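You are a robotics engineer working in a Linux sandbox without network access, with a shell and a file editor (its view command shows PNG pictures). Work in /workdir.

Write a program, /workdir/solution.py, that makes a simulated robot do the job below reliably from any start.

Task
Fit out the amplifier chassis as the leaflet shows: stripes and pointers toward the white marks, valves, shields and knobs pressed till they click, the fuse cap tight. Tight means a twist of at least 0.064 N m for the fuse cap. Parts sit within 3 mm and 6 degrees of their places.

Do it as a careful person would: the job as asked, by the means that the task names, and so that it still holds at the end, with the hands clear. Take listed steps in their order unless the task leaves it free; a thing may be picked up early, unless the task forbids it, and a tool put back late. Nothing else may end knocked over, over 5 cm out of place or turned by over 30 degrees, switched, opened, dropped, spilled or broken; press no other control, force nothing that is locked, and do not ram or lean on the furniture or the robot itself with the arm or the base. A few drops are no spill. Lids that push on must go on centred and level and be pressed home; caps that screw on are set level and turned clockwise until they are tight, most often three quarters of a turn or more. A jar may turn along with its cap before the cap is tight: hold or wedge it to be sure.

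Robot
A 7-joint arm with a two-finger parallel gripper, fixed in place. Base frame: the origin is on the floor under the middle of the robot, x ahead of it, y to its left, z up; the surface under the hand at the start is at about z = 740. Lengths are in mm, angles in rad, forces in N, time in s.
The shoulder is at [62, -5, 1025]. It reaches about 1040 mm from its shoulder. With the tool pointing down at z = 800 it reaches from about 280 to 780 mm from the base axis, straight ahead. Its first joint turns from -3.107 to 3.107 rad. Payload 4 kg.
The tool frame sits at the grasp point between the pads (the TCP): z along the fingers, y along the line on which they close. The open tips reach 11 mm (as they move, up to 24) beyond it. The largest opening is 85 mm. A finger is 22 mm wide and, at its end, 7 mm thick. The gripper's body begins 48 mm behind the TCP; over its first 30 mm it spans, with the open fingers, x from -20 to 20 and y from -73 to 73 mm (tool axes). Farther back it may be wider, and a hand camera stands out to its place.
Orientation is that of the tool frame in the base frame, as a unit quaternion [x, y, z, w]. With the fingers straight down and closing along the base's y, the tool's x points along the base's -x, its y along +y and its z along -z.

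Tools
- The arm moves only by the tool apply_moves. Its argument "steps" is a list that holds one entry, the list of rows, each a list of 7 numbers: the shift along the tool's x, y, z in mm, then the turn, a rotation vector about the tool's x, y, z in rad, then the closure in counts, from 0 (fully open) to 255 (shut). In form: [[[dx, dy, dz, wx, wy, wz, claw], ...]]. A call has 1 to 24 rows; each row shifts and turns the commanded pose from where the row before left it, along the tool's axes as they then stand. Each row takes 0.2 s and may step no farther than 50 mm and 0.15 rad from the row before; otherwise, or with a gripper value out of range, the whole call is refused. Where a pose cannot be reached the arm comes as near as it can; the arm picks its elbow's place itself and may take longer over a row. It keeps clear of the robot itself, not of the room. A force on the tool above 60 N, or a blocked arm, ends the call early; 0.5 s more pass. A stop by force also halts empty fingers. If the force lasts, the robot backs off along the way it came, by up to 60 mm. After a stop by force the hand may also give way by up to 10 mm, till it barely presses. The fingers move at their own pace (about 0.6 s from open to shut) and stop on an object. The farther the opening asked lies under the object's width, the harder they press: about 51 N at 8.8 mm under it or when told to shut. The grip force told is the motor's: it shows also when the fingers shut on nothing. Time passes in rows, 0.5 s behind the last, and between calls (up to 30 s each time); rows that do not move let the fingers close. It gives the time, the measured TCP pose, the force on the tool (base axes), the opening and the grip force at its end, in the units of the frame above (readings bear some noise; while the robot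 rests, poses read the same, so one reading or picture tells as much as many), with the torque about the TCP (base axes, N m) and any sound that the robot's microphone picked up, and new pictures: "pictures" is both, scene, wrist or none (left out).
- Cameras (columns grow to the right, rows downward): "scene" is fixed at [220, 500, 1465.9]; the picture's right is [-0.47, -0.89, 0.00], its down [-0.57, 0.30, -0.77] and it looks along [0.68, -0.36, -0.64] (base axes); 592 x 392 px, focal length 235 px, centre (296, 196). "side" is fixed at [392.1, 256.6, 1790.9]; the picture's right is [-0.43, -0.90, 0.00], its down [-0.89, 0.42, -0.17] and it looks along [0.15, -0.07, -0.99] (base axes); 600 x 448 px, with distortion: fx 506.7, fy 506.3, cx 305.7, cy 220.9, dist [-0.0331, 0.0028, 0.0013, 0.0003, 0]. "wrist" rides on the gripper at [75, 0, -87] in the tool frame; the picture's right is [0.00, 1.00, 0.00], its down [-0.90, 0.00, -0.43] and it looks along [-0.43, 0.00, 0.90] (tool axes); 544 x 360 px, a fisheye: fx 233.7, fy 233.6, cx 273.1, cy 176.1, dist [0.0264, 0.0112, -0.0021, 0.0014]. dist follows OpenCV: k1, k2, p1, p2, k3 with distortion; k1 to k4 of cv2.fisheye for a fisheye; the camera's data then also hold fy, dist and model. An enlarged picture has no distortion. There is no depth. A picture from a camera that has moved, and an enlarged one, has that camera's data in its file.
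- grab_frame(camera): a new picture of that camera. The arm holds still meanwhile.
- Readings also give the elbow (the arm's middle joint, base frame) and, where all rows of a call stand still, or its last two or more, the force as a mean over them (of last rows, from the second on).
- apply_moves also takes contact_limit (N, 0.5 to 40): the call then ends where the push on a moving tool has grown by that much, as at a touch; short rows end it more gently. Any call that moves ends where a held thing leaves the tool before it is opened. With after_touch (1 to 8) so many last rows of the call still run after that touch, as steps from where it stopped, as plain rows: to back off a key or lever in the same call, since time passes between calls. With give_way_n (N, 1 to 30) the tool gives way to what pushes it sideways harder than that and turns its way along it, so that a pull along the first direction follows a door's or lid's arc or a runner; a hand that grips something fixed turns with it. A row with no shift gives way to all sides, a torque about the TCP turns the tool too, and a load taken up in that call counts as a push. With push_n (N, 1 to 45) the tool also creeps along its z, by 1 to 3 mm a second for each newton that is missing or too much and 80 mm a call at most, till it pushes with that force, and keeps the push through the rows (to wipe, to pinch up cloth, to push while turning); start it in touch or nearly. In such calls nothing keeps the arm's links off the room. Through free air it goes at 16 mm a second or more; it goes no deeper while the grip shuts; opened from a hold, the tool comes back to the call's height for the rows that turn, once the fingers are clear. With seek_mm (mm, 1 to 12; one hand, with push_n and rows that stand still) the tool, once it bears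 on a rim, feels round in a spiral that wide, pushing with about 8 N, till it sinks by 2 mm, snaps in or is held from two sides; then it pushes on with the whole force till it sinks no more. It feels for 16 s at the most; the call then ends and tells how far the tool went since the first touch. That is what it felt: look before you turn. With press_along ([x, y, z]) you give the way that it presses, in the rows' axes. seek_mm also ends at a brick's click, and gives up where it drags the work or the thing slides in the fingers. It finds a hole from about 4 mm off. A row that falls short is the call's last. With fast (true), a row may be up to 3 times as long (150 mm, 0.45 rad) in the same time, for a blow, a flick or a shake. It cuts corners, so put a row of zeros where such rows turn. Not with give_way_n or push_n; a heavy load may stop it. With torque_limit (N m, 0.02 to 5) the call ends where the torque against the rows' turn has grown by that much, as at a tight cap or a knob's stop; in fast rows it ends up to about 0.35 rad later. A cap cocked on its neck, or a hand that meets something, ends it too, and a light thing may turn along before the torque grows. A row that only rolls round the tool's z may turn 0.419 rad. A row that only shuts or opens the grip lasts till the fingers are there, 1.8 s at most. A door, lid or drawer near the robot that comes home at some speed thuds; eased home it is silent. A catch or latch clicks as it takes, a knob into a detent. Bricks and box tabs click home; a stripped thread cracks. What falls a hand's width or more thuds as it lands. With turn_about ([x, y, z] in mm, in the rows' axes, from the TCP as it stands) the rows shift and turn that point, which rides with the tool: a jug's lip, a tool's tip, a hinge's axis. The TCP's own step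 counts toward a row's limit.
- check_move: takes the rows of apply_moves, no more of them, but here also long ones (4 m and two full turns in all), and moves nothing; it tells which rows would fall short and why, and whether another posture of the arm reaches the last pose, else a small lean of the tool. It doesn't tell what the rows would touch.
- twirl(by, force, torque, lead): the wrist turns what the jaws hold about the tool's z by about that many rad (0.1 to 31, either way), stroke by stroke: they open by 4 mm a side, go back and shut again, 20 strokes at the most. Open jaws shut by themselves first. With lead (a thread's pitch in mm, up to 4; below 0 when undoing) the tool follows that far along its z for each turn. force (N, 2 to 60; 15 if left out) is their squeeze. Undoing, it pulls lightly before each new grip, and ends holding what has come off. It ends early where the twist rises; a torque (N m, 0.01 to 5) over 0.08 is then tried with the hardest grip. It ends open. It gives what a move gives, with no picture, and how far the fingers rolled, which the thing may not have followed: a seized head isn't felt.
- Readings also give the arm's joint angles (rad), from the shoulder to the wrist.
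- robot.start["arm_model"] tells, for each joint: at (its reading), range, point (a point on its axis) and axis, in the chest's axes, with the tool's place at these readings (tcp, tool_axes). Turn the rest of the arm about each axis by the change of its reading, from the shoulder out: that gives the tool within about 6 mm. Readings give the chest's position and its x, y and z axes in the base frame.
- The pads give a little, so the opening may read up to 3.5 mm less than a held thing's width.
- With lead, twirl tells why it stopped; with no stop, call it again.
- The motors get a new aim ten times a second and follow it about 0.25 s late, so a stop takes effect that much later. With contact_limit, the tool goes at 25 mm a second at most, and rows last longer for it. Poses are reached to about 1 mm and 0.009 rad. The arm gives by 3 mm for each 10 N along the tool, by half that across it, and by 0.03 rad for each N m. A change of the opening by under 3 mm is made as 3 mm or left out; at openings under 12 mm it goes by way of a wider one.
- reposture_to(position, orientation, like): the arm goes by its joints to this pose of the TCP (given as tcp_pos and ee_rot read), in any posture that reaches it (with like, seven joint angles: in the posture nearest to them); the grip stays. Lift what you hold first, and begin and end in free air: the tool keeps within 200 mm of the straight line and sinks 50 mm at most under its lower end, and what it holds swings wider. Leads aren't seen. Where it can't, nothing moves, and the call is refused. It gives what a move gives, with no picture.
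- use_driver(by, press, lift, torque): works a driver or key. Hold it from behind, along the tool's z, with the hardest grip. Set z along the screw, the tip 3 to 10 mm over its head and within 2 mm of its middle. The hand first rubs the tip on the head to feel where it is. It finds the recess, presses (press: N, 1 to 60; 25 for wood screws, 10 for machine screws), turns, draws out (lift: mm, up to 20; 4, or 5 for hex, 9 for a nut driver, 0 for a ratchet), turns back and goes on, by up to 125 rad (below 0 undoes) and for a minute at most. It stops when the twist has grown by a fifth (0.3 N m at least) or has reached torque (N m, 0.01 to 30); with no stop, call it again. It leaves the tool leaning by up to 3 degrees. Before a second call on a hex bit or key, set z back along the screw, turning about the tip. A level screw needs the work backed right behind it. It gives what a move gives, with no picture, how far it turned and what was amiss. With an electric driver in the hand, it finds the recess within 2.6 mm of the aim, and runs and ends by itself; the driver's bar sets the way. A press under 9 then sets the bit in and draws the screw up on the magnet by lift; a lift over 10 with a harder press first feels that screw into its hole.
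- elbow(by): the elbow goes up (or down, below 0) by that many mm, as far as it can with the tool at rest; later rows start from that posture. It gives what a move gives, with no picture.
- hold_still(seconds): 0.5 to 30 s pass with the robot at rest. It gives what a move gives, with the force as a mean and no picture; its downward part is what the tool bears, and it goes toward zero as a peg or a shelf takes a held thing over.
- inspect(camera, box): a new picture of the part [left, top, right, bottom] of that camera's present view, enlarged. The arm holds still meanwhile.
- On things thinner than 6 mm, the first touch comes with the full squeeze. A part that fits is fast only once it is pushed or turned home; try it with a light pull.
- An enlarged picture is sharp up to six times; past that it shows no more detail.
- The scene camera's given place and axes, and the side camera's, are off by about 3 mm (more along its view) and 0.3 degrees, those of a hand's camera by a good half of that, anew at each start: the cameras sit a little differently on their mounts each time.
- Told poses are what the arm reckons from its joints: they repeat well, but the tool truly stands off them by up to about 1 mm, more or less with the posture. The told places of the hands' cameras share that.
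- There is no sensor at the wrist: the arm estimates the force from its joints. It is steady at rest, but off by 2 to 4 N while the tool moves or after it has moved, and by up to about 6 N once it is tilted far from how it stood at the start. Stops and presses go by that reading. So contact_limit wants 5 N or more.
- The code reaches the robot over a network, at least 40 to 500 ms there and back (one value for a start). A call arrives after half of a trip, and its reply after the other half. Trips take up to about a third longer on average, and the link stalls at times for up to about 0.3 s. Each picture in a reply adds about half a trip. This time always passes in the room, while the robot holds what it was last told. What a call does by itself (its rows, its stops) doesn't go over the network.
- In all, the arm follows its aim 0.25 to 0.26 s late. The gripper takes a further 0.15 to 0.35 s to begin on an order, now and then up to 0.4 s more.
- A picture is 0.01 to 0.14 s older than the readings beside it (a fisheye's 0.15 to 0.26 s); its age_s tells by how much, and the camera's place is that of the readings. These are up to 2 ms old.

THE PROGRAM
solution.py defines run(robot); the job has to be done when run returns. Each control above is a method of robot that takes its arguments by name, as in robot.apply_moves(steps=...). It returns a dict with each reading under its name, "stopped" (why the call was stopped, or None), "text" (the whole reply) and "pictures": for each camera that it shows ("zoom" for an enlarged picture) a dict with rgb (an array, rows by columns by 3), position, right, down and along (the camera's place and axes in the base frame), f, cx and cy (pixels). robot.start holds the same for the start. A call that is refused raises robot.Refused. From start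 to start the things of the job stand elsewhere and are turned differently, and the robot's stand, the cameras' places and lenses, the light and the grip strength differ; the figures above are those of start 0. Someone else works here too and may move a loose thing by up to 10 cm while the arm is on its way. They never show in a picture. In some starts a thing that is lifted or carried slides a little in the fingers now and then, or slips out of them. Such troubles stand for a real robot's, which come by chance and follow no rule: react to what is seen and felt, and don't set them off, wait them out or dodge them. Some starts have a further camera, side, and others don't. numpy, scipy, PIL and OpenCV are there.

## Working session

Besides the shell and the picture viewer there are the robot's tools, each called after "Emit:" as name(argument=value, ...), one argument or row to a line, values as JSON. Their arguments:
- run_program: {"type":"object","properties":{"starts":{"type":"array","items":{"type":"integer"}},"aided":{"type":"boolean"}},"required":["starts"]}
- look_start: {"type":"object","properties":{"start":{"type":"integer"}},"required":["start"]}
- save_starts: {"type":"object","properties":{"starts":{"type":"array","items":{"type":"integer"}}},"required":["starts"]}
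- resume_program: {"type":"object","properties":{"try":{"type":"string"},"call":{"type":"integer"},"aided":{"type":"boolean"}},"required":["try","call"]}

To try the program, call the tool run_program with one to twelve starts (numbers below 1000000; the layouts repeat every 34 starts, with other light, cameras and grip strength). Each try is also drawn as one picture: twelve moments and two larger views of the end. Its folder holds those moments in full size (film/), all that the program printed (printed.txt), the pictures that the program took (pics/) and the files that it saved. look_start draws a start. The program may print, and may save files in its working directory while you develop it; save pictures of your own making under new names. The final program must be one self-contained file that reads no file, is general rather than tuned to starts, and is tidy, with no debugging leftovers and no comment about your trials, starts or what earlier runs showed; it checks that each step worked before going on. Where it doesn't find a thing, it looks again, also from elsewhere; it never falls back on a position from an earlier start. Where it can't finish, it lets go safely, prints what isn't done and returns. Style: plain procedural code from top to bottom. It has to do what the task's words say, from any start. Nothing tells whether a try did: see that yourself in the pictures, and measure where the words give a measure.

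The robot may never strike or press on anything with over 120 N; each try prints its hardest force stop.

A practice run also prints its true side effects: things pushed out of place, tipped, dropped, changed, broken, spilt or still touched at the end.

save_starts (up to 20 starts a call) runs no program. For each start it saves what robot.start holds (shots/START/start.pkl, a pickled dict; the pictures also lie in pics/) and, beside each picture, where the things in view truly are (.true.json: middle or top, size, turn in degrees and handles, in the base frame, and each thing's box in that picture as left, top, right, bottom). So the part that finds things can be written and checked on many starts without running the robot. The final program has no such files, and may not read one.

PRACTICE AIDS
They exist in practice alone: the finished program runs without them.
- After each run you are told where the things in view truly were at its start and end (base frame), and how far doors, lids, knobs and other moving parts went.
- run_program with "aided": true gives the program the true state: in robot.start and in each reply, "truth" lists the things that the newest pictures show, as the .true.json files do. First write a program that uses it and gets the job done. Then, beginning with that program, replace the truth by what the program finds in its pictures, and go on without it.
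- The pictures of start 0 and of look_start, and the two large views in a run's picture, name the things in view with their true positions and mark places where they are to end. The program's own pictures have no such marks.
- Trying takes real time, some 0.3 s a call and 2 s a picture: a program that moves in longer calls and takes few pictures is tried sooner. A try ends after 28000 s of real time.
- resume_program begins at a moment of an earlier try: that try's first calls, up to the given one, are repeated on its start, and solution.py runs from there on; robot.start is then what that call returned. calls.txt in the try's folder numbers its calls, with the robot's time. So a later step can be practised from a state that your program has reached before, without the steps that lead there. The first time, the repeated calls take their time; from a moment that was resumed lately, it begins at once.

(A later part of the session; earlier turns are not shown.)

```bash
cd /workdir; cat src/i_work.py
```

```text
# ---------------------------------------------------------------- handling the parts

def widest_opening(tool, width, solids):
    """How far the fingers can open around a part of that width."""
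    openings = np.minimum(width + np.array([12, 9, 7, 5]), 85)
    return next((opening for opening in openings if hand_room(tool[None], opening, solids)[0] > 2), openings[-1])


def approach(tool):
    """Goes from above to a tool pose, the last stretch along the fingers. Tells whether it got there, or all but."""
    if not any(move(tool @ pose(-back * Z), step=10, contact_limit=9)['stopped'] for back in (40, 8)):
        settle(tool)
    if state['reply']['stopped']:
        note('met', (inverse(tool) @ state['tool'])[:3, 3], state['reply']['ft_force'])
        send([[0, 0, -1.5, 0, 0, 0]])
    return np.linalg.norm(state['tool'][:3, 3] - tool[:3, 3]) < 3


def reach_for(part, hold, width):
    """Brings the open fingers round the part, after a last look at it. Gives the part's pose in the tool's frame."""
    kind, tool = part['kind'], part['pose'] @ hold
    for looks in range(2):
        set_fingers(widest_opening(tool, width, scene_solids(part)))
        go_near(tool, 40, 0)
        seen = still_there(part, [snap(centre_of(part), LENGTH[kind] + 60)], 0.5 * LIKELY[kind])
        if seen is not None:
            tool = shifted(tool, (carry(seen, middle_of(kind)) - centre_of(part)) * (0.8, 0.8, 0))
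        if seen is not None or looks:
            break
        if still_there(part, close_views(part, 2), 0.8 * SURE[kind]) is None:
            examine(part)
            raise Trouble('the %s is no longer where it was' % kind)
    if not approach(tool):
        withdraw(40, 0)
        examine(part)
        raise Trouble('the hand met something on its way to the %s' % kind)
    return shifted(inverse(hold), (inverse(state['tool']) @ tool)[:3, 3] * (1, 0, 1))


def pick(part, grasp):
    table = grasps(part['kind'])
    hold, width = table['tool'][grasp], table['width'][grasp[1]]
    grip, opening = reach_for(part, hold, width), state['opening']
    gripped = set_fingers(0)['gripper_width']
    note('gripped', part['kind'], gripped, width)
    if not width - 3.6 < gripped < width + 3:
        set_fingers(opening)
        withdraw(40, 0)
        examine(part)
        raise Trouble('the fingers did not close on the %s as planned' % part['kind'])
    state.update({'held': part, 'grip': grip, 'hold width': width})
    withdraw(0, 40)


def measure_grip(trust):
    """Looks at how the part sits between the fingers. A slip has to suit the picture that many times better than none."""
    kind, place = state['held']['kind'], state['tool'] @ state['grip']
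    views = [snap(carry(place, middle_of(kind)), LENGTH[kind] + 40)]
    cover(views, [])
    tool, pads = views[0]['tool'], (tip_reach(state['hold width']) - 8) * Z
    best = refine(kind, (tool @ state['grip'])[None], views, [1.5, 1, 1, 0.7, 0.5, 0.4, 0.4],
                  freedom_of((0.8, 0.4, 0.8), (0.004, 0.012, 0.004), tool[:3, :3]))
    x, z, swing = grid(np.arange(-12, 13, 3), np.arange(-18, 19, 3), np.arange(-88, 89, 8) * DEG).T
    seeds = tool @ pose(pads + np.c_[x, 0 * x, z], spin(swing, Y)) @ pose(-pads) @ state['grip']
    best = np.r_[best, sift(kind, seeds, views, 1.5, 0.4, 60, freedom_of((2, 0.3, 2), (0.004, 0.06, 0.004), tool[:3, :3]))[:4]]
    grips, merit = inverse(tool) @ best, merit_of(kind, best, views, 0.4)
    slides = carry(inverse(grips), pads) - carry(inverse(state['grip']), pads)
    merit /= 1 + np.sum((slides / (14, 14, 40)) ** 2, 1)
    plain = (merit > 0.2) & ((side_view(kind, grips) > 22 * DEG) | (LENGTH[kind] < 30))
    choice = np.argmax(np.r_[trust * merit[0], (merit * plain)[1:]])
    note('grip', kind, merit[:3], choice, side_view(kind, grips[choice]) / DEG, inverse(state['grip']) @ grips[choice], best[choice], views)
    if plain[choice]:
        state['grip'] = grips[choice]
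    if kind in STRIPED:
        signs, facing = stripe_signs(views[0], tool @ state['grip'])
        seen = np.max(signs * (facing > 0.5)) > 0.8
        note('stripe in hand', signs.max(), facing[np.argmax(signs)], facing[108], turn_to_stripe(signs ** 2 + 1e-9))
        if seen:
            state['grip'] = state['grip'] @ turn_to_stripe(signs ** 2)
        state['held']['marked'] = seen or (state['held']['marked'] and not choice)


def foot_height(place):
    return ((state['tool'] @ state['grip'])[:3, 3] - place[:3, 3])[2]


def let_go(place):
    """Opens the fingers, leaves the part at that place, and backs away."""
    part = state['held']
    set_fingers(widest_opening(state['tool'], state['hold width'], scene_solids()))
    part['pose'], state['held'] = place, None
    withdraw(40, 0)


def tool_for(place, rolls_freely):
    """The tool pose that brings the held part to the place, turned as little as may be."""
    if rolls_freely:
        off = place[:3, :3].T @ (state['tool'] @ state['grip'])[:3, :3]
        place = place @ pose(axes=spin(np.arctan2(off[1, 0] - off[0, 1], off[0, 0] + off[1, 1])))
    tool = place @ inverse(state['grip'])
    if hand_room(tool[None], state['hold width'], scene_solids())[0] < -1 or joints_like(tool, joints_now())[1][0] < 0:
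        raise Trouble('the %s has shifted too far in the fingers' % state['held']['kind'])
    return tool


def put_down(place):
    part = state['held']
    go_near(place @ inverse(state['grip']), 0, 30)
    measure_grip(1.4)
    tool = tool_for(place, False)
    move(shifted(tool, 8 * Z), step=10, contact_limit=9)
    move(shifted(tool, -6 * Z), step=1.5, contact_limit=7)
    check_hold()
    note('put down', foot_height(place), state['reply']['ft_force'])
    let_go(state['tool'] @ state['grip'])
    if not examine(part):
        raise Trouble('the %s did not stay where it was put' % part['kind'])


def sight_seat(seat):
    """The seat's pose as it shows from where the hand is; None if the chassis seems to have moved."""
    chassis, part = state['chassis'], state['held']
    views = [snap(carry(chassis['pose'], [0.8 * seat['at'][0], 0.4 * seat['at'][1], 0]), 240)]
    cover(views, scene_solids(chassis)[1:] + solids_of(dict(part, pose=state['tool'] @ state['grip'])))
    fitted = refine('chassis', chassis['pose'][None], views, [2, 1.4, 1, 0.7, 0.5, 0.5], freedom_of((1.3, 1.3, 0.3), (0, 0, 0.003)))
    edges, _, shown = agreement('chassis', fitted, views, 0.7)
    note('chassis', edges, shown, (inverse(chassis['pose']) @ fitted[0])[:3, 3], fitted[0], views)
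    if edges[0] > 0.15:
        return fitted[0] @ inverse(chassis['pose']) @ seat_pose(seat)
    return seat_pose(seat) if edges[0] > 0.5 * shown[0] else None


def lower_into(tool, kind):
    """Lowers the held part till it touches, in legs that each make good the error of the one before."""
    for height in sorted({ENTRY[kind] + 15, ENTRY[kind] + 8, ENTRY[kind] + 3, min(ENTRY[kind], 14) + 3}, reverse=True):
        if state['tool'][2, 3] > tool[2, 3] + height and move(shifted(tool, height * Z), step=5, contact_limit=9)['stopped']:
            return
    note('poised', (state['tool'] @ state['grip'] - tool @ state['grip'])[:3, 3])
    move(shifted(tool, -2 * (kind != 'fuse') * Z), step=2.2, contact_limit=7)


def enter(place, kind, attempt):
    """Lowers the held part into its place and presses it home, feeling round for the way in. Tells whether it clicked."""
    state['heard'] = ''
    tool = tool_for(place, kind not in KEYED)
    nudges = (1.3 + 0.65 * attempt) * heading((np.array([0, 3, 1, 4, 2, 5]) + attempt / 2) * 60 * DEG)
    for nudge in [np.zeros(3), *nudges][:7 if kind in STRIPED else 1]:
        if nudge.any():
            move(shifted(state['tool'], 4 * Z))
            move(shifted(tool, nudge + (ENTRY[kind] + 9) * Z))
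        lower_into(shifted(tool, nudge), kind)
        note('touched', foot_height(place), (state['tool'] @ state['grip'] - place)[:2, 3])
        if attempt and kind not in STRIPED and foot_height(place) > ENTERED[kind]:
            down = (-state['tool'][2, :3]).tolist()
            send([[0] * 6], push_n=10, seek_mm=1 + 2 * attempt, press_along=down)
            note('sought', foot_height(place), state['reply']['stopped'], state['reply'].get('the tool went since the first touch'))
            send([[0] * 6] * 4, push_n=2, press_along=down)
            move(shifted(tool, (state['tool'] @ state['grip'] - place)[:3, 3]), contact_limit=9)
        check_hold()
        if kind in ('fuse', 'cap'):
            return press(tool[2, 3] + 2.5, -np.inf, 13, 13)
        forces = (12, 28) if kind in STRIPED else (19, 28 if kind in VALVES else 48)
        if press(tool[2, 3] - 5, tool[2, 3] + ENTERED[kind], *forces) or foot_height(place) < ENTERED[kind]:
            break
    return 'snap' in state['heard']


def install(seat, place):
    """Takes the held part to its seat and leaves it there, pressed home if the grip allows."""
    part, kind, hold = state['held'], seat['kind'], inverse(seat_pose(seat)) @ place
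    for attempt in range(3):
        if not attempt or place is None:
            go_near(seat_pose(seat) @ hold @ inverse(state['grip']), 0, ENTRY[kind] + 20)
        measure_grip(1.15 if attempt else 1.4)
        if kind in STRIPED and not part['marked']:
            raise Trouble('the stripe of the %s valve is out of sight' % kind)
        place = sight_seat(seat)
        if place is None:
            relocate(state['chassis'])
            continue
        clicked = enter(place, kind, attempt)
        if not clicked:
            part['marked'] = False
            measure_grip(1.15 if kind not in ('fuse', 'cap') else 1.6)
        off = inverse(place) @ state['tool'] @ state['grip']
        note('height', clicked, off)
        if clicked or (-8 < off[2, 3] < ENTERED[kind] and np.hypot(off[0, 3], off[1, 3]) < 2.8 and off[2, 2] > 0.99):
            let_go(place)
            part['seat'], seat['part'], seat['done'] = seat, part, clicked
            return
        withdraw(0, ENTRY[kind] + 15)
    raise Trouble('the %s would not go into its seat' % kind)


def press_from_above(seat):
    """Presses a part that sits loosely in its seat with the shut finger tips."""
    part = seat['part']
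    tools, merit = (array[0] for array in tip_poses(carry(part['pose'], LENGTH[part['kind']] * Z)[None], 0.0))
    gaps = hand_room(shifted(tools, -3 * Z), 0, scene_solids(*[other['part'] for other in state['seats'] if other['at'] == seat['at']]))
    merit = np.where(gaps > 1, merit + 0.2 * gaps + best_joints(tools, scene_solids(), 30)[1], -np.inf)
    if not np.isfinite(merit.max()):
        return
    tool = tools[np.argmax(merit)]
    set_fingers(0)
    go_near(tool, 0, 30)
    settle(shifted(tool, 6 * Z))
    state['heard'] = ''
    if move(shifted(tool, -9 * Z), step=2, contact_limit=7)['stopped']:
        seat['done'] = press(tool[2, 3] - 10, np.inf, 48, 48)
    withdraw(0, 30)


def tighten(seat):
    """Screws the cap down till it is tight."""
    part, table = seat['part'], grasps('cap')
    wanted = (table['hold'] == 0) & (table['tool'][..., 2, 2] < -0.999)
    merit = grasp_merit('cap', shifted(part['pose'], -4 * Z), scene_solids(part), 30, wanted) + table['worth']
    if not np.isfinite(merit.max()):
        raise Trouble('the cap is out of reach')
    reach_for(part, table['tool'][np.unravel_index(np.argmax(merit), merit.shape)], 18.3)
    rolled = 0.0
    for _ in range(3):
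        reply = take_in(state['robot'].twirl(by=14, force=20, torque=0.1, lead=1.5))
        rolled += reply.get('fingers rolled', 0)
        note('twirl', reply.get('fingers rolled'), reply['stopped'], reply.get('heard'))
        if reply['stopped']:
            break
    seat['done'] = 'twist' in str(reply['stopped']) and rolled > 4
    state['opening'] = 30
    withdraw(0, 40)


def sits_in(seat):
    """Whether a close look shows the seat's part in it, turned the right way."""
    part, kind = seat['part'], seat['kind']
    if not examine(part, 0.6):
        return False
    off = inverse(seat_pose(seat)) @ part['pose']
    note('sits', off)
    turned_right = kind not in KEYED or (abs(off[1, 0]) < 4 * DEG and off[0, 0] > 0 and (part['marked'] or kind not in STRIPED))
    return np.hypot(off[0, 3], off[1, 3]) < 3.5 and off[2, 3] < ENTERED[kind] + 1 and stands(part) and turned_right


def finish(seat):
    """Completes a part that has been left in its seat."""
    part = state['busy with'] = seat['part']
    if not sits_in(seat):
        part['seat'] = seat['part'] = None
        raise Trouble('the %s does not sit right' % part['kind'])
    if part['kind'] == 'fuse':
        seat['done'] = True
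    elif part['kind'] == 'cap':
        tighten(seat)
    else:
        press_from_above(seat)
    if not seat['done']:
        part['seat'] = seat['part'] = None
        raise Trouble('the %s did not go home' % part['kind'])


def push_out(part):
    plan = plan_push(part)
    if plan is None:
        lose(part, centre_of(part))
        raise Trouble('the hand cannot get at the %s' % part['kind'])
    tool, shift = plan
    note('push', shift, tool)
    set_fingers(0)
    go_near(tool, 40, 0)
    if approach(tool):
        move(shifted(tool, shift), step=5, contact_limit=14)
        note('pushed', state['reply']['stopped'], state['tool'][:3, 3] - tool[:3, 3])
        move(shifted(state['tool'], -3 * unit(shift)))
    centre = centre_of(part) + 0.8 * (state['tool'][:3, 3] - tool[:3, 3]) * (1, 1, 0)
    withdraw(40, 0)
    lose(part, centre)


def advance(seats):
    """Does the next thing that brings a part nearer to one of these open seats."""
    for seat in seats:
        if seat['part'] is not None:
            return finish(seat)
    kinds = [seat['kind'] for seat in seats]
    for part in state['parts']:
        if ONLY and part['kind'] not in ONLY: continue
        while part['pose'] is None and (part['hunts'] < 2 or part['kind'] in kinds) and hunt(part):
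            pass
    parts = sorted((part for part in located() if part['seat'] is None and part['kind'] in kinds),
                   key=lambda part: (part['moves'], stands(part)))
    if not parts:
        return False
    for direct in (True, False):
        for part in parts:
            plan = plan_move(part, seats, direct)
            if plan is not None and (not direct or plan[0] > -1 - part['moves']):
                return carry_out(part, *plan)
    part = min(parts, key=lambda part: part['mishaps'])
    points = carry(part['pose'], skin(part['kind']))
    for other in located():
        if other is not part and other['seat'] is None and not stands(other) and min(distance(points, s).min() for s in solids_of(other)) < 20:
            plan = plan_move(other, [], False)
            if plan is not None:
                return carry_out(other, *plan)
    state['busy with'] = part
    push_out(part)
    part['mishaps'] += 0.5


def carry_out(part, merit, grasp, place, seat):
    note('plan', part['kind'], merit, grasp, grasps(part['kind'])['tool'][grasp], seat and seat['at'])
    state['busy with'] = part
    part['moves'] += 1
    pick(part, grasp)
    if seat is None:
        put_down(place)
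    else:
        install(seat, place)


def free_the_hand():
    """Lays down whatever the hand holds, as gently as it can, and raises the hand."""
    part = state['held']
    if part is not None:
        for spot in free_spots(state['tool'][:3, 3], 3):
            options = pose(spot, ROLLS[:, None] @ spin(np.arange(-90, 91, 15) * DEG, X) @ state['tool'][:3, :3]).reshape(-1, 4, 4)
            options = shifted(options, -(carry(options @ state['grip'], skin(part['kind']))[..., 2].min(1) - spot[2])[:, None] * Z)
            tilt = abs((options @ state['grip'])[:, 2, 2])
            merit = best_joints(options, scene_solids(), 40, joints_now())[1] - 6 * np.minimum(tilt, np.sqrt(np.maximum(1 - tilt ** 2, 0)))
            merit[hand_room(options, min(state['hold width'] + 8, 85), scene_solids()) < 1] = -np.inf
            if np.isfinite(merit.max()):
                try:
                    go_near(options[np.argmax(merit)], 0, 30)
                    break
                except Trouble:
                    pass
    if state['held'] is not None:
        move(shifted(state['tool'], -250 * Z), step=5, contact_limit=7)
        let_go(state['tool'] @ state['grip'])
        examine(part)
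    withdraw(0, 0)


def begin(robot):
    seats = [dict(kind=kind, at=at, part=None, done=False) for kind, places in (
        ('rectifier', BIG_SOCKETS[2:]), ('power', BIG_SOCKETS[:2]), ('preamp', SMALL_SOCKETS), ('shield', SMALL_SOCKETS),
        ('fuse', [HOLDER]), ('cap', [HOLDER]), ('knob', SHAFTS)) for at in places]
    parts = [dict(kind=seat['kind'], pose=None, seat=None, mishaps=0, moves=0) for seat in seats]
    fixtures = {name: dict(kind=name, pose=None) for name in FIXTURES}
    state.clear()
    state.update(fixtures, robot=robot, seats=seats, parts=parts, things=list(fixtures.values()) + parts, cloths=[], held=None,
                 opening=85, heard='', table=TABLE, headroom=290, lens=robot.start['pictures']['wrist'], eye_fix=np.eye(4),
                 hand_fix=np.zeros(3), aspects={}, grasps={}, dice=np.random.default_rng(0))
    state['hold width'], state['busy with'] = 0, parts[0]
    take_in(robot.start)
    state['shoulder'] = np.array(robot.start['chest position']) + robot.start['arm_model']['point'][0][0] * X
    state['eye'] = inverse(state['tool']) @ camera_pose(state['lens'])


def work():
    for kinds in (('rectifier', 'power'), ('preamp',), ('shield',), ('fuse',), ('cap',), ('knob',)):
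        if ONLY and kinds[0] not in ONLY: continue
        for _ in range(30):
            seats = [seat for seat in state['seats'] if seat['kind'] in kinds and not seat['done']
                     and all(other['done'] for other in state['seats'] if other['at'] == seat['at'] and other['kind'] == UNDER.get(seat['kind']))]
            checkpoint()
            try:
                if not seats or advance(seats) is False:
                    break
            except Trouble as trouble:
                print('Trying again: %s.' % trouble)
                state['busy with']['mishaps'] += 1
                free_the_hand()


UNDER = {'shield': 'preamp', 'cap': 'fuse'}


def run(robot):
    begin(robot)
    try:
        if not restore():
            survey()
        work()
    except (Trouble, robot.Refused) as trouble:
        print('Stopping: %s.' % trouble)
    free_the_hand()
    for seat in state['seats']:
        if not seat['done']:
            print('Not done: the %s at %s on the chassis.' % (seat['kind'], seat['at']))
```

```bash
cd /workdir; cat src/a_head.py src/c_arm.py src/d_moves.py
```

```text
"""Fits out the amplifier chassis: big valves, small valves, shields, fuse, fuse cap, knobs.

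Lengths are in mm, angles in rad, forces in N. A pose is a 4x4 matrix. A part's frame has its
origin under its foot, z along its axis, and its stripe or pointer toward -y.
"""
import cv2
import numpy as np
from scipy import ndimage, optimize
from scipy.spatial.transform import Rotation

X, Y, Z = np.eye(3)
DEG = np.pi / 180
state = {}


class Trouble(Exception):
    """A step didn't go as planned."""


# ---------------------------------------------------------------- poses

def unit(v):
    v = np.asarray(v, float)
    return v / np.maximum(np.linalg.norm(v, axis=-1, keepdims=True), 1e-9)


def turn(vector):
    return Rotation.from_rotvec(np.array(vector, float)).as_matrix()


def spin(angle, axis=Z):
    return turn(np.multiply.outer(angle, axis))


def pose(position=(0, 0, 0), axes=np.eye(3)):
    position, axes = np.asarray(position, float), np.asarray(axes, float)
    T = np.zeros(np.broadcast_shapes(position.shape[:-1], axes.shape[:-2]) + (4, 4))
    T[..., :3, :3], T[..., :3, 3], T[..., 3, 3] = axes, position, 1
    return T


def inverse(T):
    R = np.swapaxes(T[..., :3, :3], -1, -2)
    return pose(-(R @ T[..., :3, 3:])[..., 0], R)


def carry(T, points):
    """The points of a frame in the frame above it."""
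    points = np.asarray(points, float)
    if points.ndim == 1:
        return T[..., :3, :3] @ points + T[..., :3, 3]
    return points @ np.swapaxes(T[..., :3, :3], -1, -2) + T[..., None, :3, 3]


def shifted(T, shift):
    return pose(T[..., :3, 3] + shift, T[..., :3, :3])


def axes_from(y, z):
    z = unit(z)
    x = unit(np.cross(y, z))
    return np.stack(np.broadcast_arrays(x, np.cross(z, x), z), -1)


def angle_between(a, b):
    return np.arccos(np.clip(np.sum(unit(a) * unit(b), -1), -1, 1))


def heading(angle):
    angle = np.asarray(angle, float)
    return np.stack([np.cos(angle), np.sin(angle), 0 * angle], -1)


def wrap(angle):
    return (angle + np.pi) % (2 * np.pi) - np.pi


def grid(*ranges):
    return np.stack(np.meshgrid(*ranges, indexing='ij'), -1).reshape(-1, len(ranges)).astype(float)


# ---------------------------------------------------------------- the arm's and the hand's shape

UPPER_ARM, FOREARM, HAND = 420.8, 314.4, 309.5
JOINT_LIMIT = np.array([3.05, 2.2, 3.05, 2.53, 3.05, 2.04, 3.05])
JOINT_AXES = (Z, Y, -Z, Y, -Z, Y, -Z)
JOINT_STIFFNESS = np.array([2e6] * 4 + [5e5] * 3)
TOOL_AXES = np.diag([-1.0, -1.0, 1.0])


def arm_shape(joints):
    """Tool pose, elbow and wrist for joint angles."""
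    joints = np.atleast_2d(joints)
    R, frames = np.eye(3), []
    for i, axis in enumerate(JOINT_AXES):
        R = R @ spin(joints[:, i], axis)
        frames.append(R)
    elbow = state['shoulder'] + UPPER_ARM * frames[2][:, :, 2]
    wrist = elbow + FOREARM * frames[4][:, :, 2]
    return pose(wrist + HAND * R[:, :, 2], R @ TOOL_AXES), elbow, wrist


def arm_joints(tools, swivel, flip):
    """Joint angles for tool poses, and how far (rad) they stay from limits and from a stretched arm."""
    w = tools[:, :3, 3] - HAND * tools[:, :3, 2] - state['shoulder']
    bend = (np.sum(w * w, 1) - UPPER_ARM ** 2 - FOREARM ** 2) / (2 * UPPER_ARM * FOREARM)
    q4 = np.arccos(np.clip(bend, -1, 1))
    q3 = swivel + 0 * q4
    ahead, aside = FOREARM * np.sin(q4) * np.cos(q3), -FOREARM * np.sin(q4) * np.sin(q3)
    spare = w[:, 0] ** 2 + w[:, 1] ** 2 - aside ** 2
    out = np.sqrt(np.maximum(spare, 1))
    q2 = np.arctan2(out, w[:, 2]) - np.arctan2(ahead, UPPER_ARM + FOREARM * np.cos(q4))
    q1 = wrap(np.arctan2(w[:, 1], w[:, 0]) - np.arctan2(aside, out))
    R = spin(q1) @ spin(q2, Y) @ spin(-q3) @ spin(q4, Y)
    M = np.swapaxes(R, 1, 2) @ tools[:, :3, :3] @ TOOL_AXES
    q6 = flip * np.arccos(np.clip(M[:, 2, 2], -1, 1))
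    q5 = -np.arctan2(flip * M[:, 1, 2], flip * M[:, 0, 2])
    q7 = -np.arctan2(flip * M[:, 2, 1], -flip * M[:, 2, 0])
    joints = np.stack([q1, q2, q3, q4, q5, q6, q7], 1)
    slack = np.minimum((JOINT_LIMIT - abs(joints)).min(1), q4 - 0.2)
    return joints, np.minimum(np.minimum(slack, abs(q6) - 0.1), (out - 120) / 300)


def give_of(joints, force):
    """How far the tool gives way, as a shift and a turn, under a force on it."""
    tools = arm_shape(joints + 1e-4 * np.eye(8, 7, -1))[0]
    axes = tools[0, :3, :3]
    slopes = np.c_[(tools - tools[0])[1:, :3, 3], Rotation.from_matrix(tools[1:, :3, :3] @ axes.T).as_rotvec()] / 1e-4
    return (slopes[:, :3] @ force / JOINT_STIFFNESS) @ slopes + np.r_[axes @ (force @ axes * (0.15, 0.15, 0.3)), 0, 0, 0]


def tip_reach(width):
    """How far the finger tips reach beyond the TCP."""
    return np.sqrt(57.5 ** 2 - (width / 2 - 5.7) ** 2) - 33


def hand_spheres(width):
    """Centres and radii of spheres that cover the hand, and which of them are the finger ends."""
    half, tip = width / 2, tip_reach(width)
    across = np.linspace(-10.5, 10.5, 5)
    ends = [(x, half + y, tip - z, 0.5) for x in across for y, z in ((0.5, 0.5), (6.5, 0.5), (0.5, 8), (0.5, 17))]
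    ends += [(x, half + 10, tip - z, 3.5) for x in (-7, 0, 7) for z in (10.5, 18, 26, 33)]
    ends += [(x, half + 3.5, tip - z, 3.5) for x in (-7.5, 7.5) for z in (4, 11, 18, 25, 33)]
    spring, pivot = np.array([13.2, -77.5]), np.array([half + 7.5, tip - 44.5])
    knuckle, swing = pivot + (18, -6.5), 0.8 * (1 - width / 85)
    driver = np.array([30.6 + 32 * np.cos(swing - 0.19), -83.5 + 32 * np.sin(swing - 0.19)])
    links = [(x, *(pivot + t * (spring - pivot)), 6) for x in (-13.5, 0, 13.5) for t in (0, 0.17, 0.34, 0.55)]
    links += [(x, *(pivot + knuckle) / 2, 6) for x in (-7.5, 7.5)]
    links += [(x, *(knuckle + t * (driver - knuckle)), 7.5) for x in (-7, 7) for t in np.linspace(0, 1, 6)]
    links += [(x, 11, -58, 10) for x in (-9, 9)] + [(0, 23, -68, 19), (0, 38, -80, 15), (52, 24, -151, 25)]
    links += [(x, 10, z, 9) for x, z in ((74, -96), (90, -103), (80, -111))]
    body = [(0, 0, z, 41) for z in (-110, -135, -165, -200, -235)]
    body += [(0, 0, -85, 27), (52, 0, -115, 13), (52, 0, -151, 25), (0, 0, -270, 50), (0, 0, -310, 58)]
    side = np.array(ends + links)
    spheres = np.vstack([side, side * (1, -1, 1, 1), body])
    is_end = np.r_[np.tile(np.arange(len(side)) < len(ends), 2), np.zeros(len(body), bool)]
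    return spheres[:, :3], spheres[:, 3], is_end


def finger_solids(width):
    half, tip = width / 2, tip_reach(width)
    return [block(-x, x, *sorted(side * (half + np.array(ys))), tip - far, tip - near) for side in (1, -1)
            for x, ys, near, far in ((11.5, (-0.3, 8), -0.5, 38), (11.5, (5, 15), 6, 45), (20, (-2, 32), 37, 70))
            ] + [block(-21, 21, -62, 62, -100, -50)]


def load_spheres(width):
    """The hand together with the part in it."""
    centres, radii, _ = hand_spheres(width)
    if state['held'] is not None:
        points = carry(state['grip'], skin(state['held']['kind']))
        centres, radii = np.vstack([centres, points]), np.r_[radii, np.zeros(len(points))]
    return centres, radii


def arm_clearance(joints, solids):
    """The least gap between the arm's links and the solids, and between the hand and the arm's own column."""
    tools, elbow, wrist = arm_shape(joints)
    t = np.linspace(0, 1, 7)[:, None, None]
    links = np.concatenate([elbow + t * (wrist - elbow), elbow + 0.6 * t * (state['shoulder'] - elbow)])
    gaps = np.min([distance(links, solid).min(0) for solid in solids], 0) - 58
    column = drum(60, 0, state['shoulder'][2] + 70, *state['shoulder'][:2])
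    return np.minimum(gaps, distance(wrist + t * (tools[:, :3, 3] - wrist), column).min(0) - 110)


def best_joints(tools, solids, rise=0.0, near=None):
    """For each tool pose the best posture that also reaches it raised by rise, and that posture's merit.

    The merit is 0 at best and -inf where there is no such posture.
    """
    best, merit = np.zeros((len(tools), 7)), np.full(len(tools), -np.inf)
    for swivel, flip in grid((0, 0.45, -0.45, 0.9, -0.9), (1, -1)):
        joints, slack = arm_joints(tools, swivel, flip)
        if rise:
            raised, spare = arm_joints(shifted(tools, rise * Z), swivel, flip)
            slack = np.where(abs(raised - joints).max(1) < 0.9, np.minimum(slack, spare), -1)
        score = -0.6 * abs(swivel) - 4 * np.maximum(0.3 - slack, 0)
        if near is not None:
            score = score - 0.15 * abs(joints - near).sum(1)
        better = np.flatnonzero((slack > 0.06) & (score > merit))
        if len(better):
            better = better[arm_clearance(joints[better], solids) > 12]
            best[better], merit[better] = joints[better], score[better]
    return best, merit


# ---------------------------------------------------------------- moving

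def take_in(reply):
    state['reply'] = reply
    state['heard'] += str(reply.get('heard', ''))
    state['tool'] = pose(reply['tcp_pos'], Rotation.from_quat(reply['ee_rot']).as_matrix()) @ pose(state['hand_fix'])
    return reply


def counts(width):
    return float(np.interp(-width, [-85.1, -64.0, -41.7, -21.6, 0], [0, 65, 130, 190, 255]))


def send(rows, **options):
    rows = [[float(v) for v in row] + [round(counts(state['opening']))] for row in rows]
    return take_in(state['robot'].apply_moves(steps=[rows], **options))


def move(target, step=30.0, swing=0.12, **options):
    """Goes along a straight line, in rows of the given length."""
    start = state['tool']
    way = target[:3, 3] - start[:3, 3]
    twist = Rotation.from_matrix(start[:3, :3].T @ target[:3, :3]).as_rotvec()
    n = max(1, int(np.ceil(max(np.linalg.norm(way) / step, np.linalg.norm(twist) / swing))))
    rows = [[*(start[:3, :3] @ turn(twist * i / n)).T @ way / n, *twist / n] for i in range(n)]
    for first in range(0, n, 24):
        reply = send(rows[first:first + 24], **options)
        if reply['stopped']:
            break
    return reply


def set_fingers(width):
    state['opening'] = width
    return send([[0] * 6])


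def joints_now():
    return np.array(state['reply']['joint angles'])


def joints_like(tools, joints):
    """The joint angles, and their slack, for tool poses near a posture."""
    return arm_joints(tools.reshape(-1, 4, 4), joints[2], np.sign(joints[5]))


def check_hold():
    part = state['held']
    if part is not None and state['reply']['gripper_width'] < 0.75 * state['hold width'] - 2:
        state['held'] = None
        lose(part, state['tool'][:3, 3])
        raise Trouble('the %s slipped out of the fingers' % part['kind'])


def canopy():
    """The space in which parts might stand unnoticed."""
    solids = [block(-2000, 2000, -2000, 2000, 0, state['table'] + state['headroom'])]
    if state['rack']['pose'] is not None and any(part['pose'] is None for part in state['parts'] if part['kind'] in VALVES):
        solids += [(state['rack']['pose'] @ T, half, is_round) for T, half, is_round in [block(-55, 55, -90, 90, 0, 115)]]
    return solids


def raised_joints(joints, rise):
    """The posture with the wrist that much higher, and drawn in where the arm is too short for it."""
    tool, _, wrist = arm_shape(joints)
    reach = wrist[0] + rise * Z - state['shoulder']
    longest = max(715, np.linalg.norm(wrist[0] - state['shoulder']))
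    flat = np.hypot(reach[0], reach[1])
    pull = min(0, np.sqrt(max(longest ** 2 - reach[2] ** 2, 0)) - flat)
    raised = joints.copy()
    tool = shifted(tool, rise * Z + pull * unit(reach * (1, 1, 0)))
    options = [arm_joints(tool, joints[2], flip)[0][0] for flip in (1, -1)]
    option = min(options, key=lambda q: abs(q - joints).sum())
    raised[:4] = option[:4]
    if abs(option - joints).max() < 1.2:
        raised = option
    return np.clip(raised, 0.03 - JOINT_LIMIT, JOINT_LIMIT - 0.03)


def plan_way(goal):
    """Postures that lead to the goal through free air, or None."""
    spheres, start = load_spheres(state['reply']['gripper_width']), joints_now()

    def is_free(route, solids, least):
        path = np.vstack([a + np.linspace(0, 1, int(abs(b - a).max() / 0.025) + 2)[:, None] * (b - a) for a, b in zip(route, route[1:])])
        tools = arm_shape(path)[0]
        gaps = np.minimum(clearance(tools, *spheres, solids, worst=-np.inf), arm_clearance(path, solids))
        need = [gaps[end] - 2 + 0.25 * np.linalg.norm((tools - tools[end])[:, :2, 3], axis=1) for end in (0, -1)]
        return (gaps >= np.minimum(np.minimum(*need), least)).all()

    routes = [[start, goal]]
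    for rise in (50, 110, 190, 300, 420):
        up, over = raised_joints(start, rise), raised_joints(goal, rise)
        routes += [[start, up, goal], [start, over, goal], [start, up, over, goal]]
    return next((route for route in routes if is_free(route, canopy(), 5) and is_free(route, scene_solids(), 22)), None)


def swing_to(joints, target):
    """Goes by the joints to a posture, in legs so short that the tool goes almost straight. Tells whether it got there."""
    start = joints_now()
    path = arm_shape(np.linspace(start, joints, 21))[0][:, :3, 3]
    stray = np.linalg.norm(path - np.linspace(path[0], path[-1], 21), axis=1).max()
    if stray < 130 and path[:, 2].min() > path[[0, -1], 2].min() - 30 and abs(joints - start).max() < 3:
        try:
            take_in(state['robot'].reposture_to(position=target[:3, 3].tolist(), like=joints.tolist(),
                                                orientation=Rotation.from_matrix(target[:3, :3]).as_quat().tolist()))
            check_hold()
            return not state['reply']['stopped'] and abs(joints_now() - joints).max() < 0.5
        except state['robot'].Refused:
            if abs(joints - start).max() < 0.4:
                return False
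    middle = (start + joints) / 2
    return swing_to(middle, arm_shape(middle)[0][0]) and swing_to(joints, target)


def travel(target, joints):
    """Takes the tool through free air to a pose, in the given posture. Tells whether it got there."""
    route = plan_way(joints)
    if route is None or not all(swing_to(stop, arm_shape(stop)[0][0]) for stop in route[1:-1]):
        return False
    return swing_to(joints, target) and np.linalg.norm(state['tool'][:3, 3] - target[:3, 3]) < 6


def travel_to_any(tools, merit):
    """Goes to the best of these tool poses that can be reached, well clear of everything. Tells whether there was one."""
    solids, spheres = scene_solids() + canopy(), load_spheres(state['reply']['gripper_width'])
    joints, ease = best_joints(tools, solids, 0, joints_now())
    order = np.argsort(-merit - ease)[:np.isfinite(ease).sum()]
    for some in np.array_split(order, len(order) // 300 + 1):
        for i in some[clearance(tools[some], *spheres, solids, 16.0) > 15][:30:5]:
            if travel(tools[i], joints[i]):
                return True
    return False


def clear_above(tool, joints, least):
    """The nearest pose above the tool's at which the hand is well clear, or the highest that the arm reaches; and its posture."""
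    tools = shifted(tool, np.arange(0, least + 130, 10)[:, None] * Z)
    postures, slack = joints_like(tools, joints)
    count = max(np.cumprod((slack > min(0.02, slack[0] - 0.01)) & (abs(postures - postures[0]).max(1) < 1.2)).sum(), 1)
    gaps = clearance(tools[:count], *load_spheres(state['opening'] or state['hold width']), scene_solids())
    clear = np.flatnonzero((gaps > 24) & (10 * np.arange(count) >= least))
    i = clear[0] if len(clear) else count - 1
    return tools[i], postures[i]


def go_near(tool, back, rise):
    """Goes through free air to a place that far back along the fingers from a tool pose, and at least that far above it."""
    near = tool @ pose(-back * Z)
    for _ in range(3):
        joints, ease = best_joints(tool[None], scene_solids(), 30, joints_now())
        if np.isfinite(ease[0]) and travel(*clear_above(near, joints[0], rise)):
            return
        travel_to_any(pose(state['shoulder'] + 480 * heading(joints[0, 0]) + 30 * Z, ROLLS @ spin(np.pi, X)), np.zeros(len(ROLLS)))
    raise Trouble('no free way for the arm')


def withdraw(back, rise):
    """Backs away along the fingers, then goes up till the hand is well clear."""
    if back:
        move(state['tool'] @ pose(-back * Z), step=12)
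    move(clear_above(state['tool'], joints_now(), rise)[0], step=15)
    check_hold()


def press(floor, entered, light, full):
    """Pushes straight down, harder and harder, till something clicks or the tool is at the floor; then eases off.

    The light force isn't exceeded by much above the height at which a part has entered its seat, nor the full force below it.
    """
    start, aim, force = state['tool'], np.zeros(6), 12
    for _ in range(20):
        before, borne, astray = state['tool'][2, 3], state['reply']['ft_force'][2], np.linalg.norm((state['tool'] - start)[:2, 3])
        if 'snap' in state['heard'] or before < floor or borne > (full if before < entered else light) or astray > 3.5 or force > 85:
            force = 0
        step = np.r_[0, 0, before - start[2, 3], 0, 0, 0] - give_of(joints_now(), force * Z) - aim
        aim += step
        if send([(step.reshape(2, 3) @ start[:3, :3]).ravel() / 3] * 3)['stopped'] or not force:
            break
        note('lean', force, state['tool'][:3, 3] - start[:3, 3], state['reply']['ft_force'], state['heard'])
        force += 8 * (state['tool'][2, 3] > before - 1.5)
    return 'snap' in state['heard']


def settle(target):
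    """Goes to a pose as exactly as the arm can, ready to stop at a touch."""
    for _ in range(3):
        if np.linalg.norm(state['tool'][:3, 3] - target[:3, 3]) < 0.35 or move(target, step=5, contact_limit=9)['stopped']:
            break
    check_hold()
```

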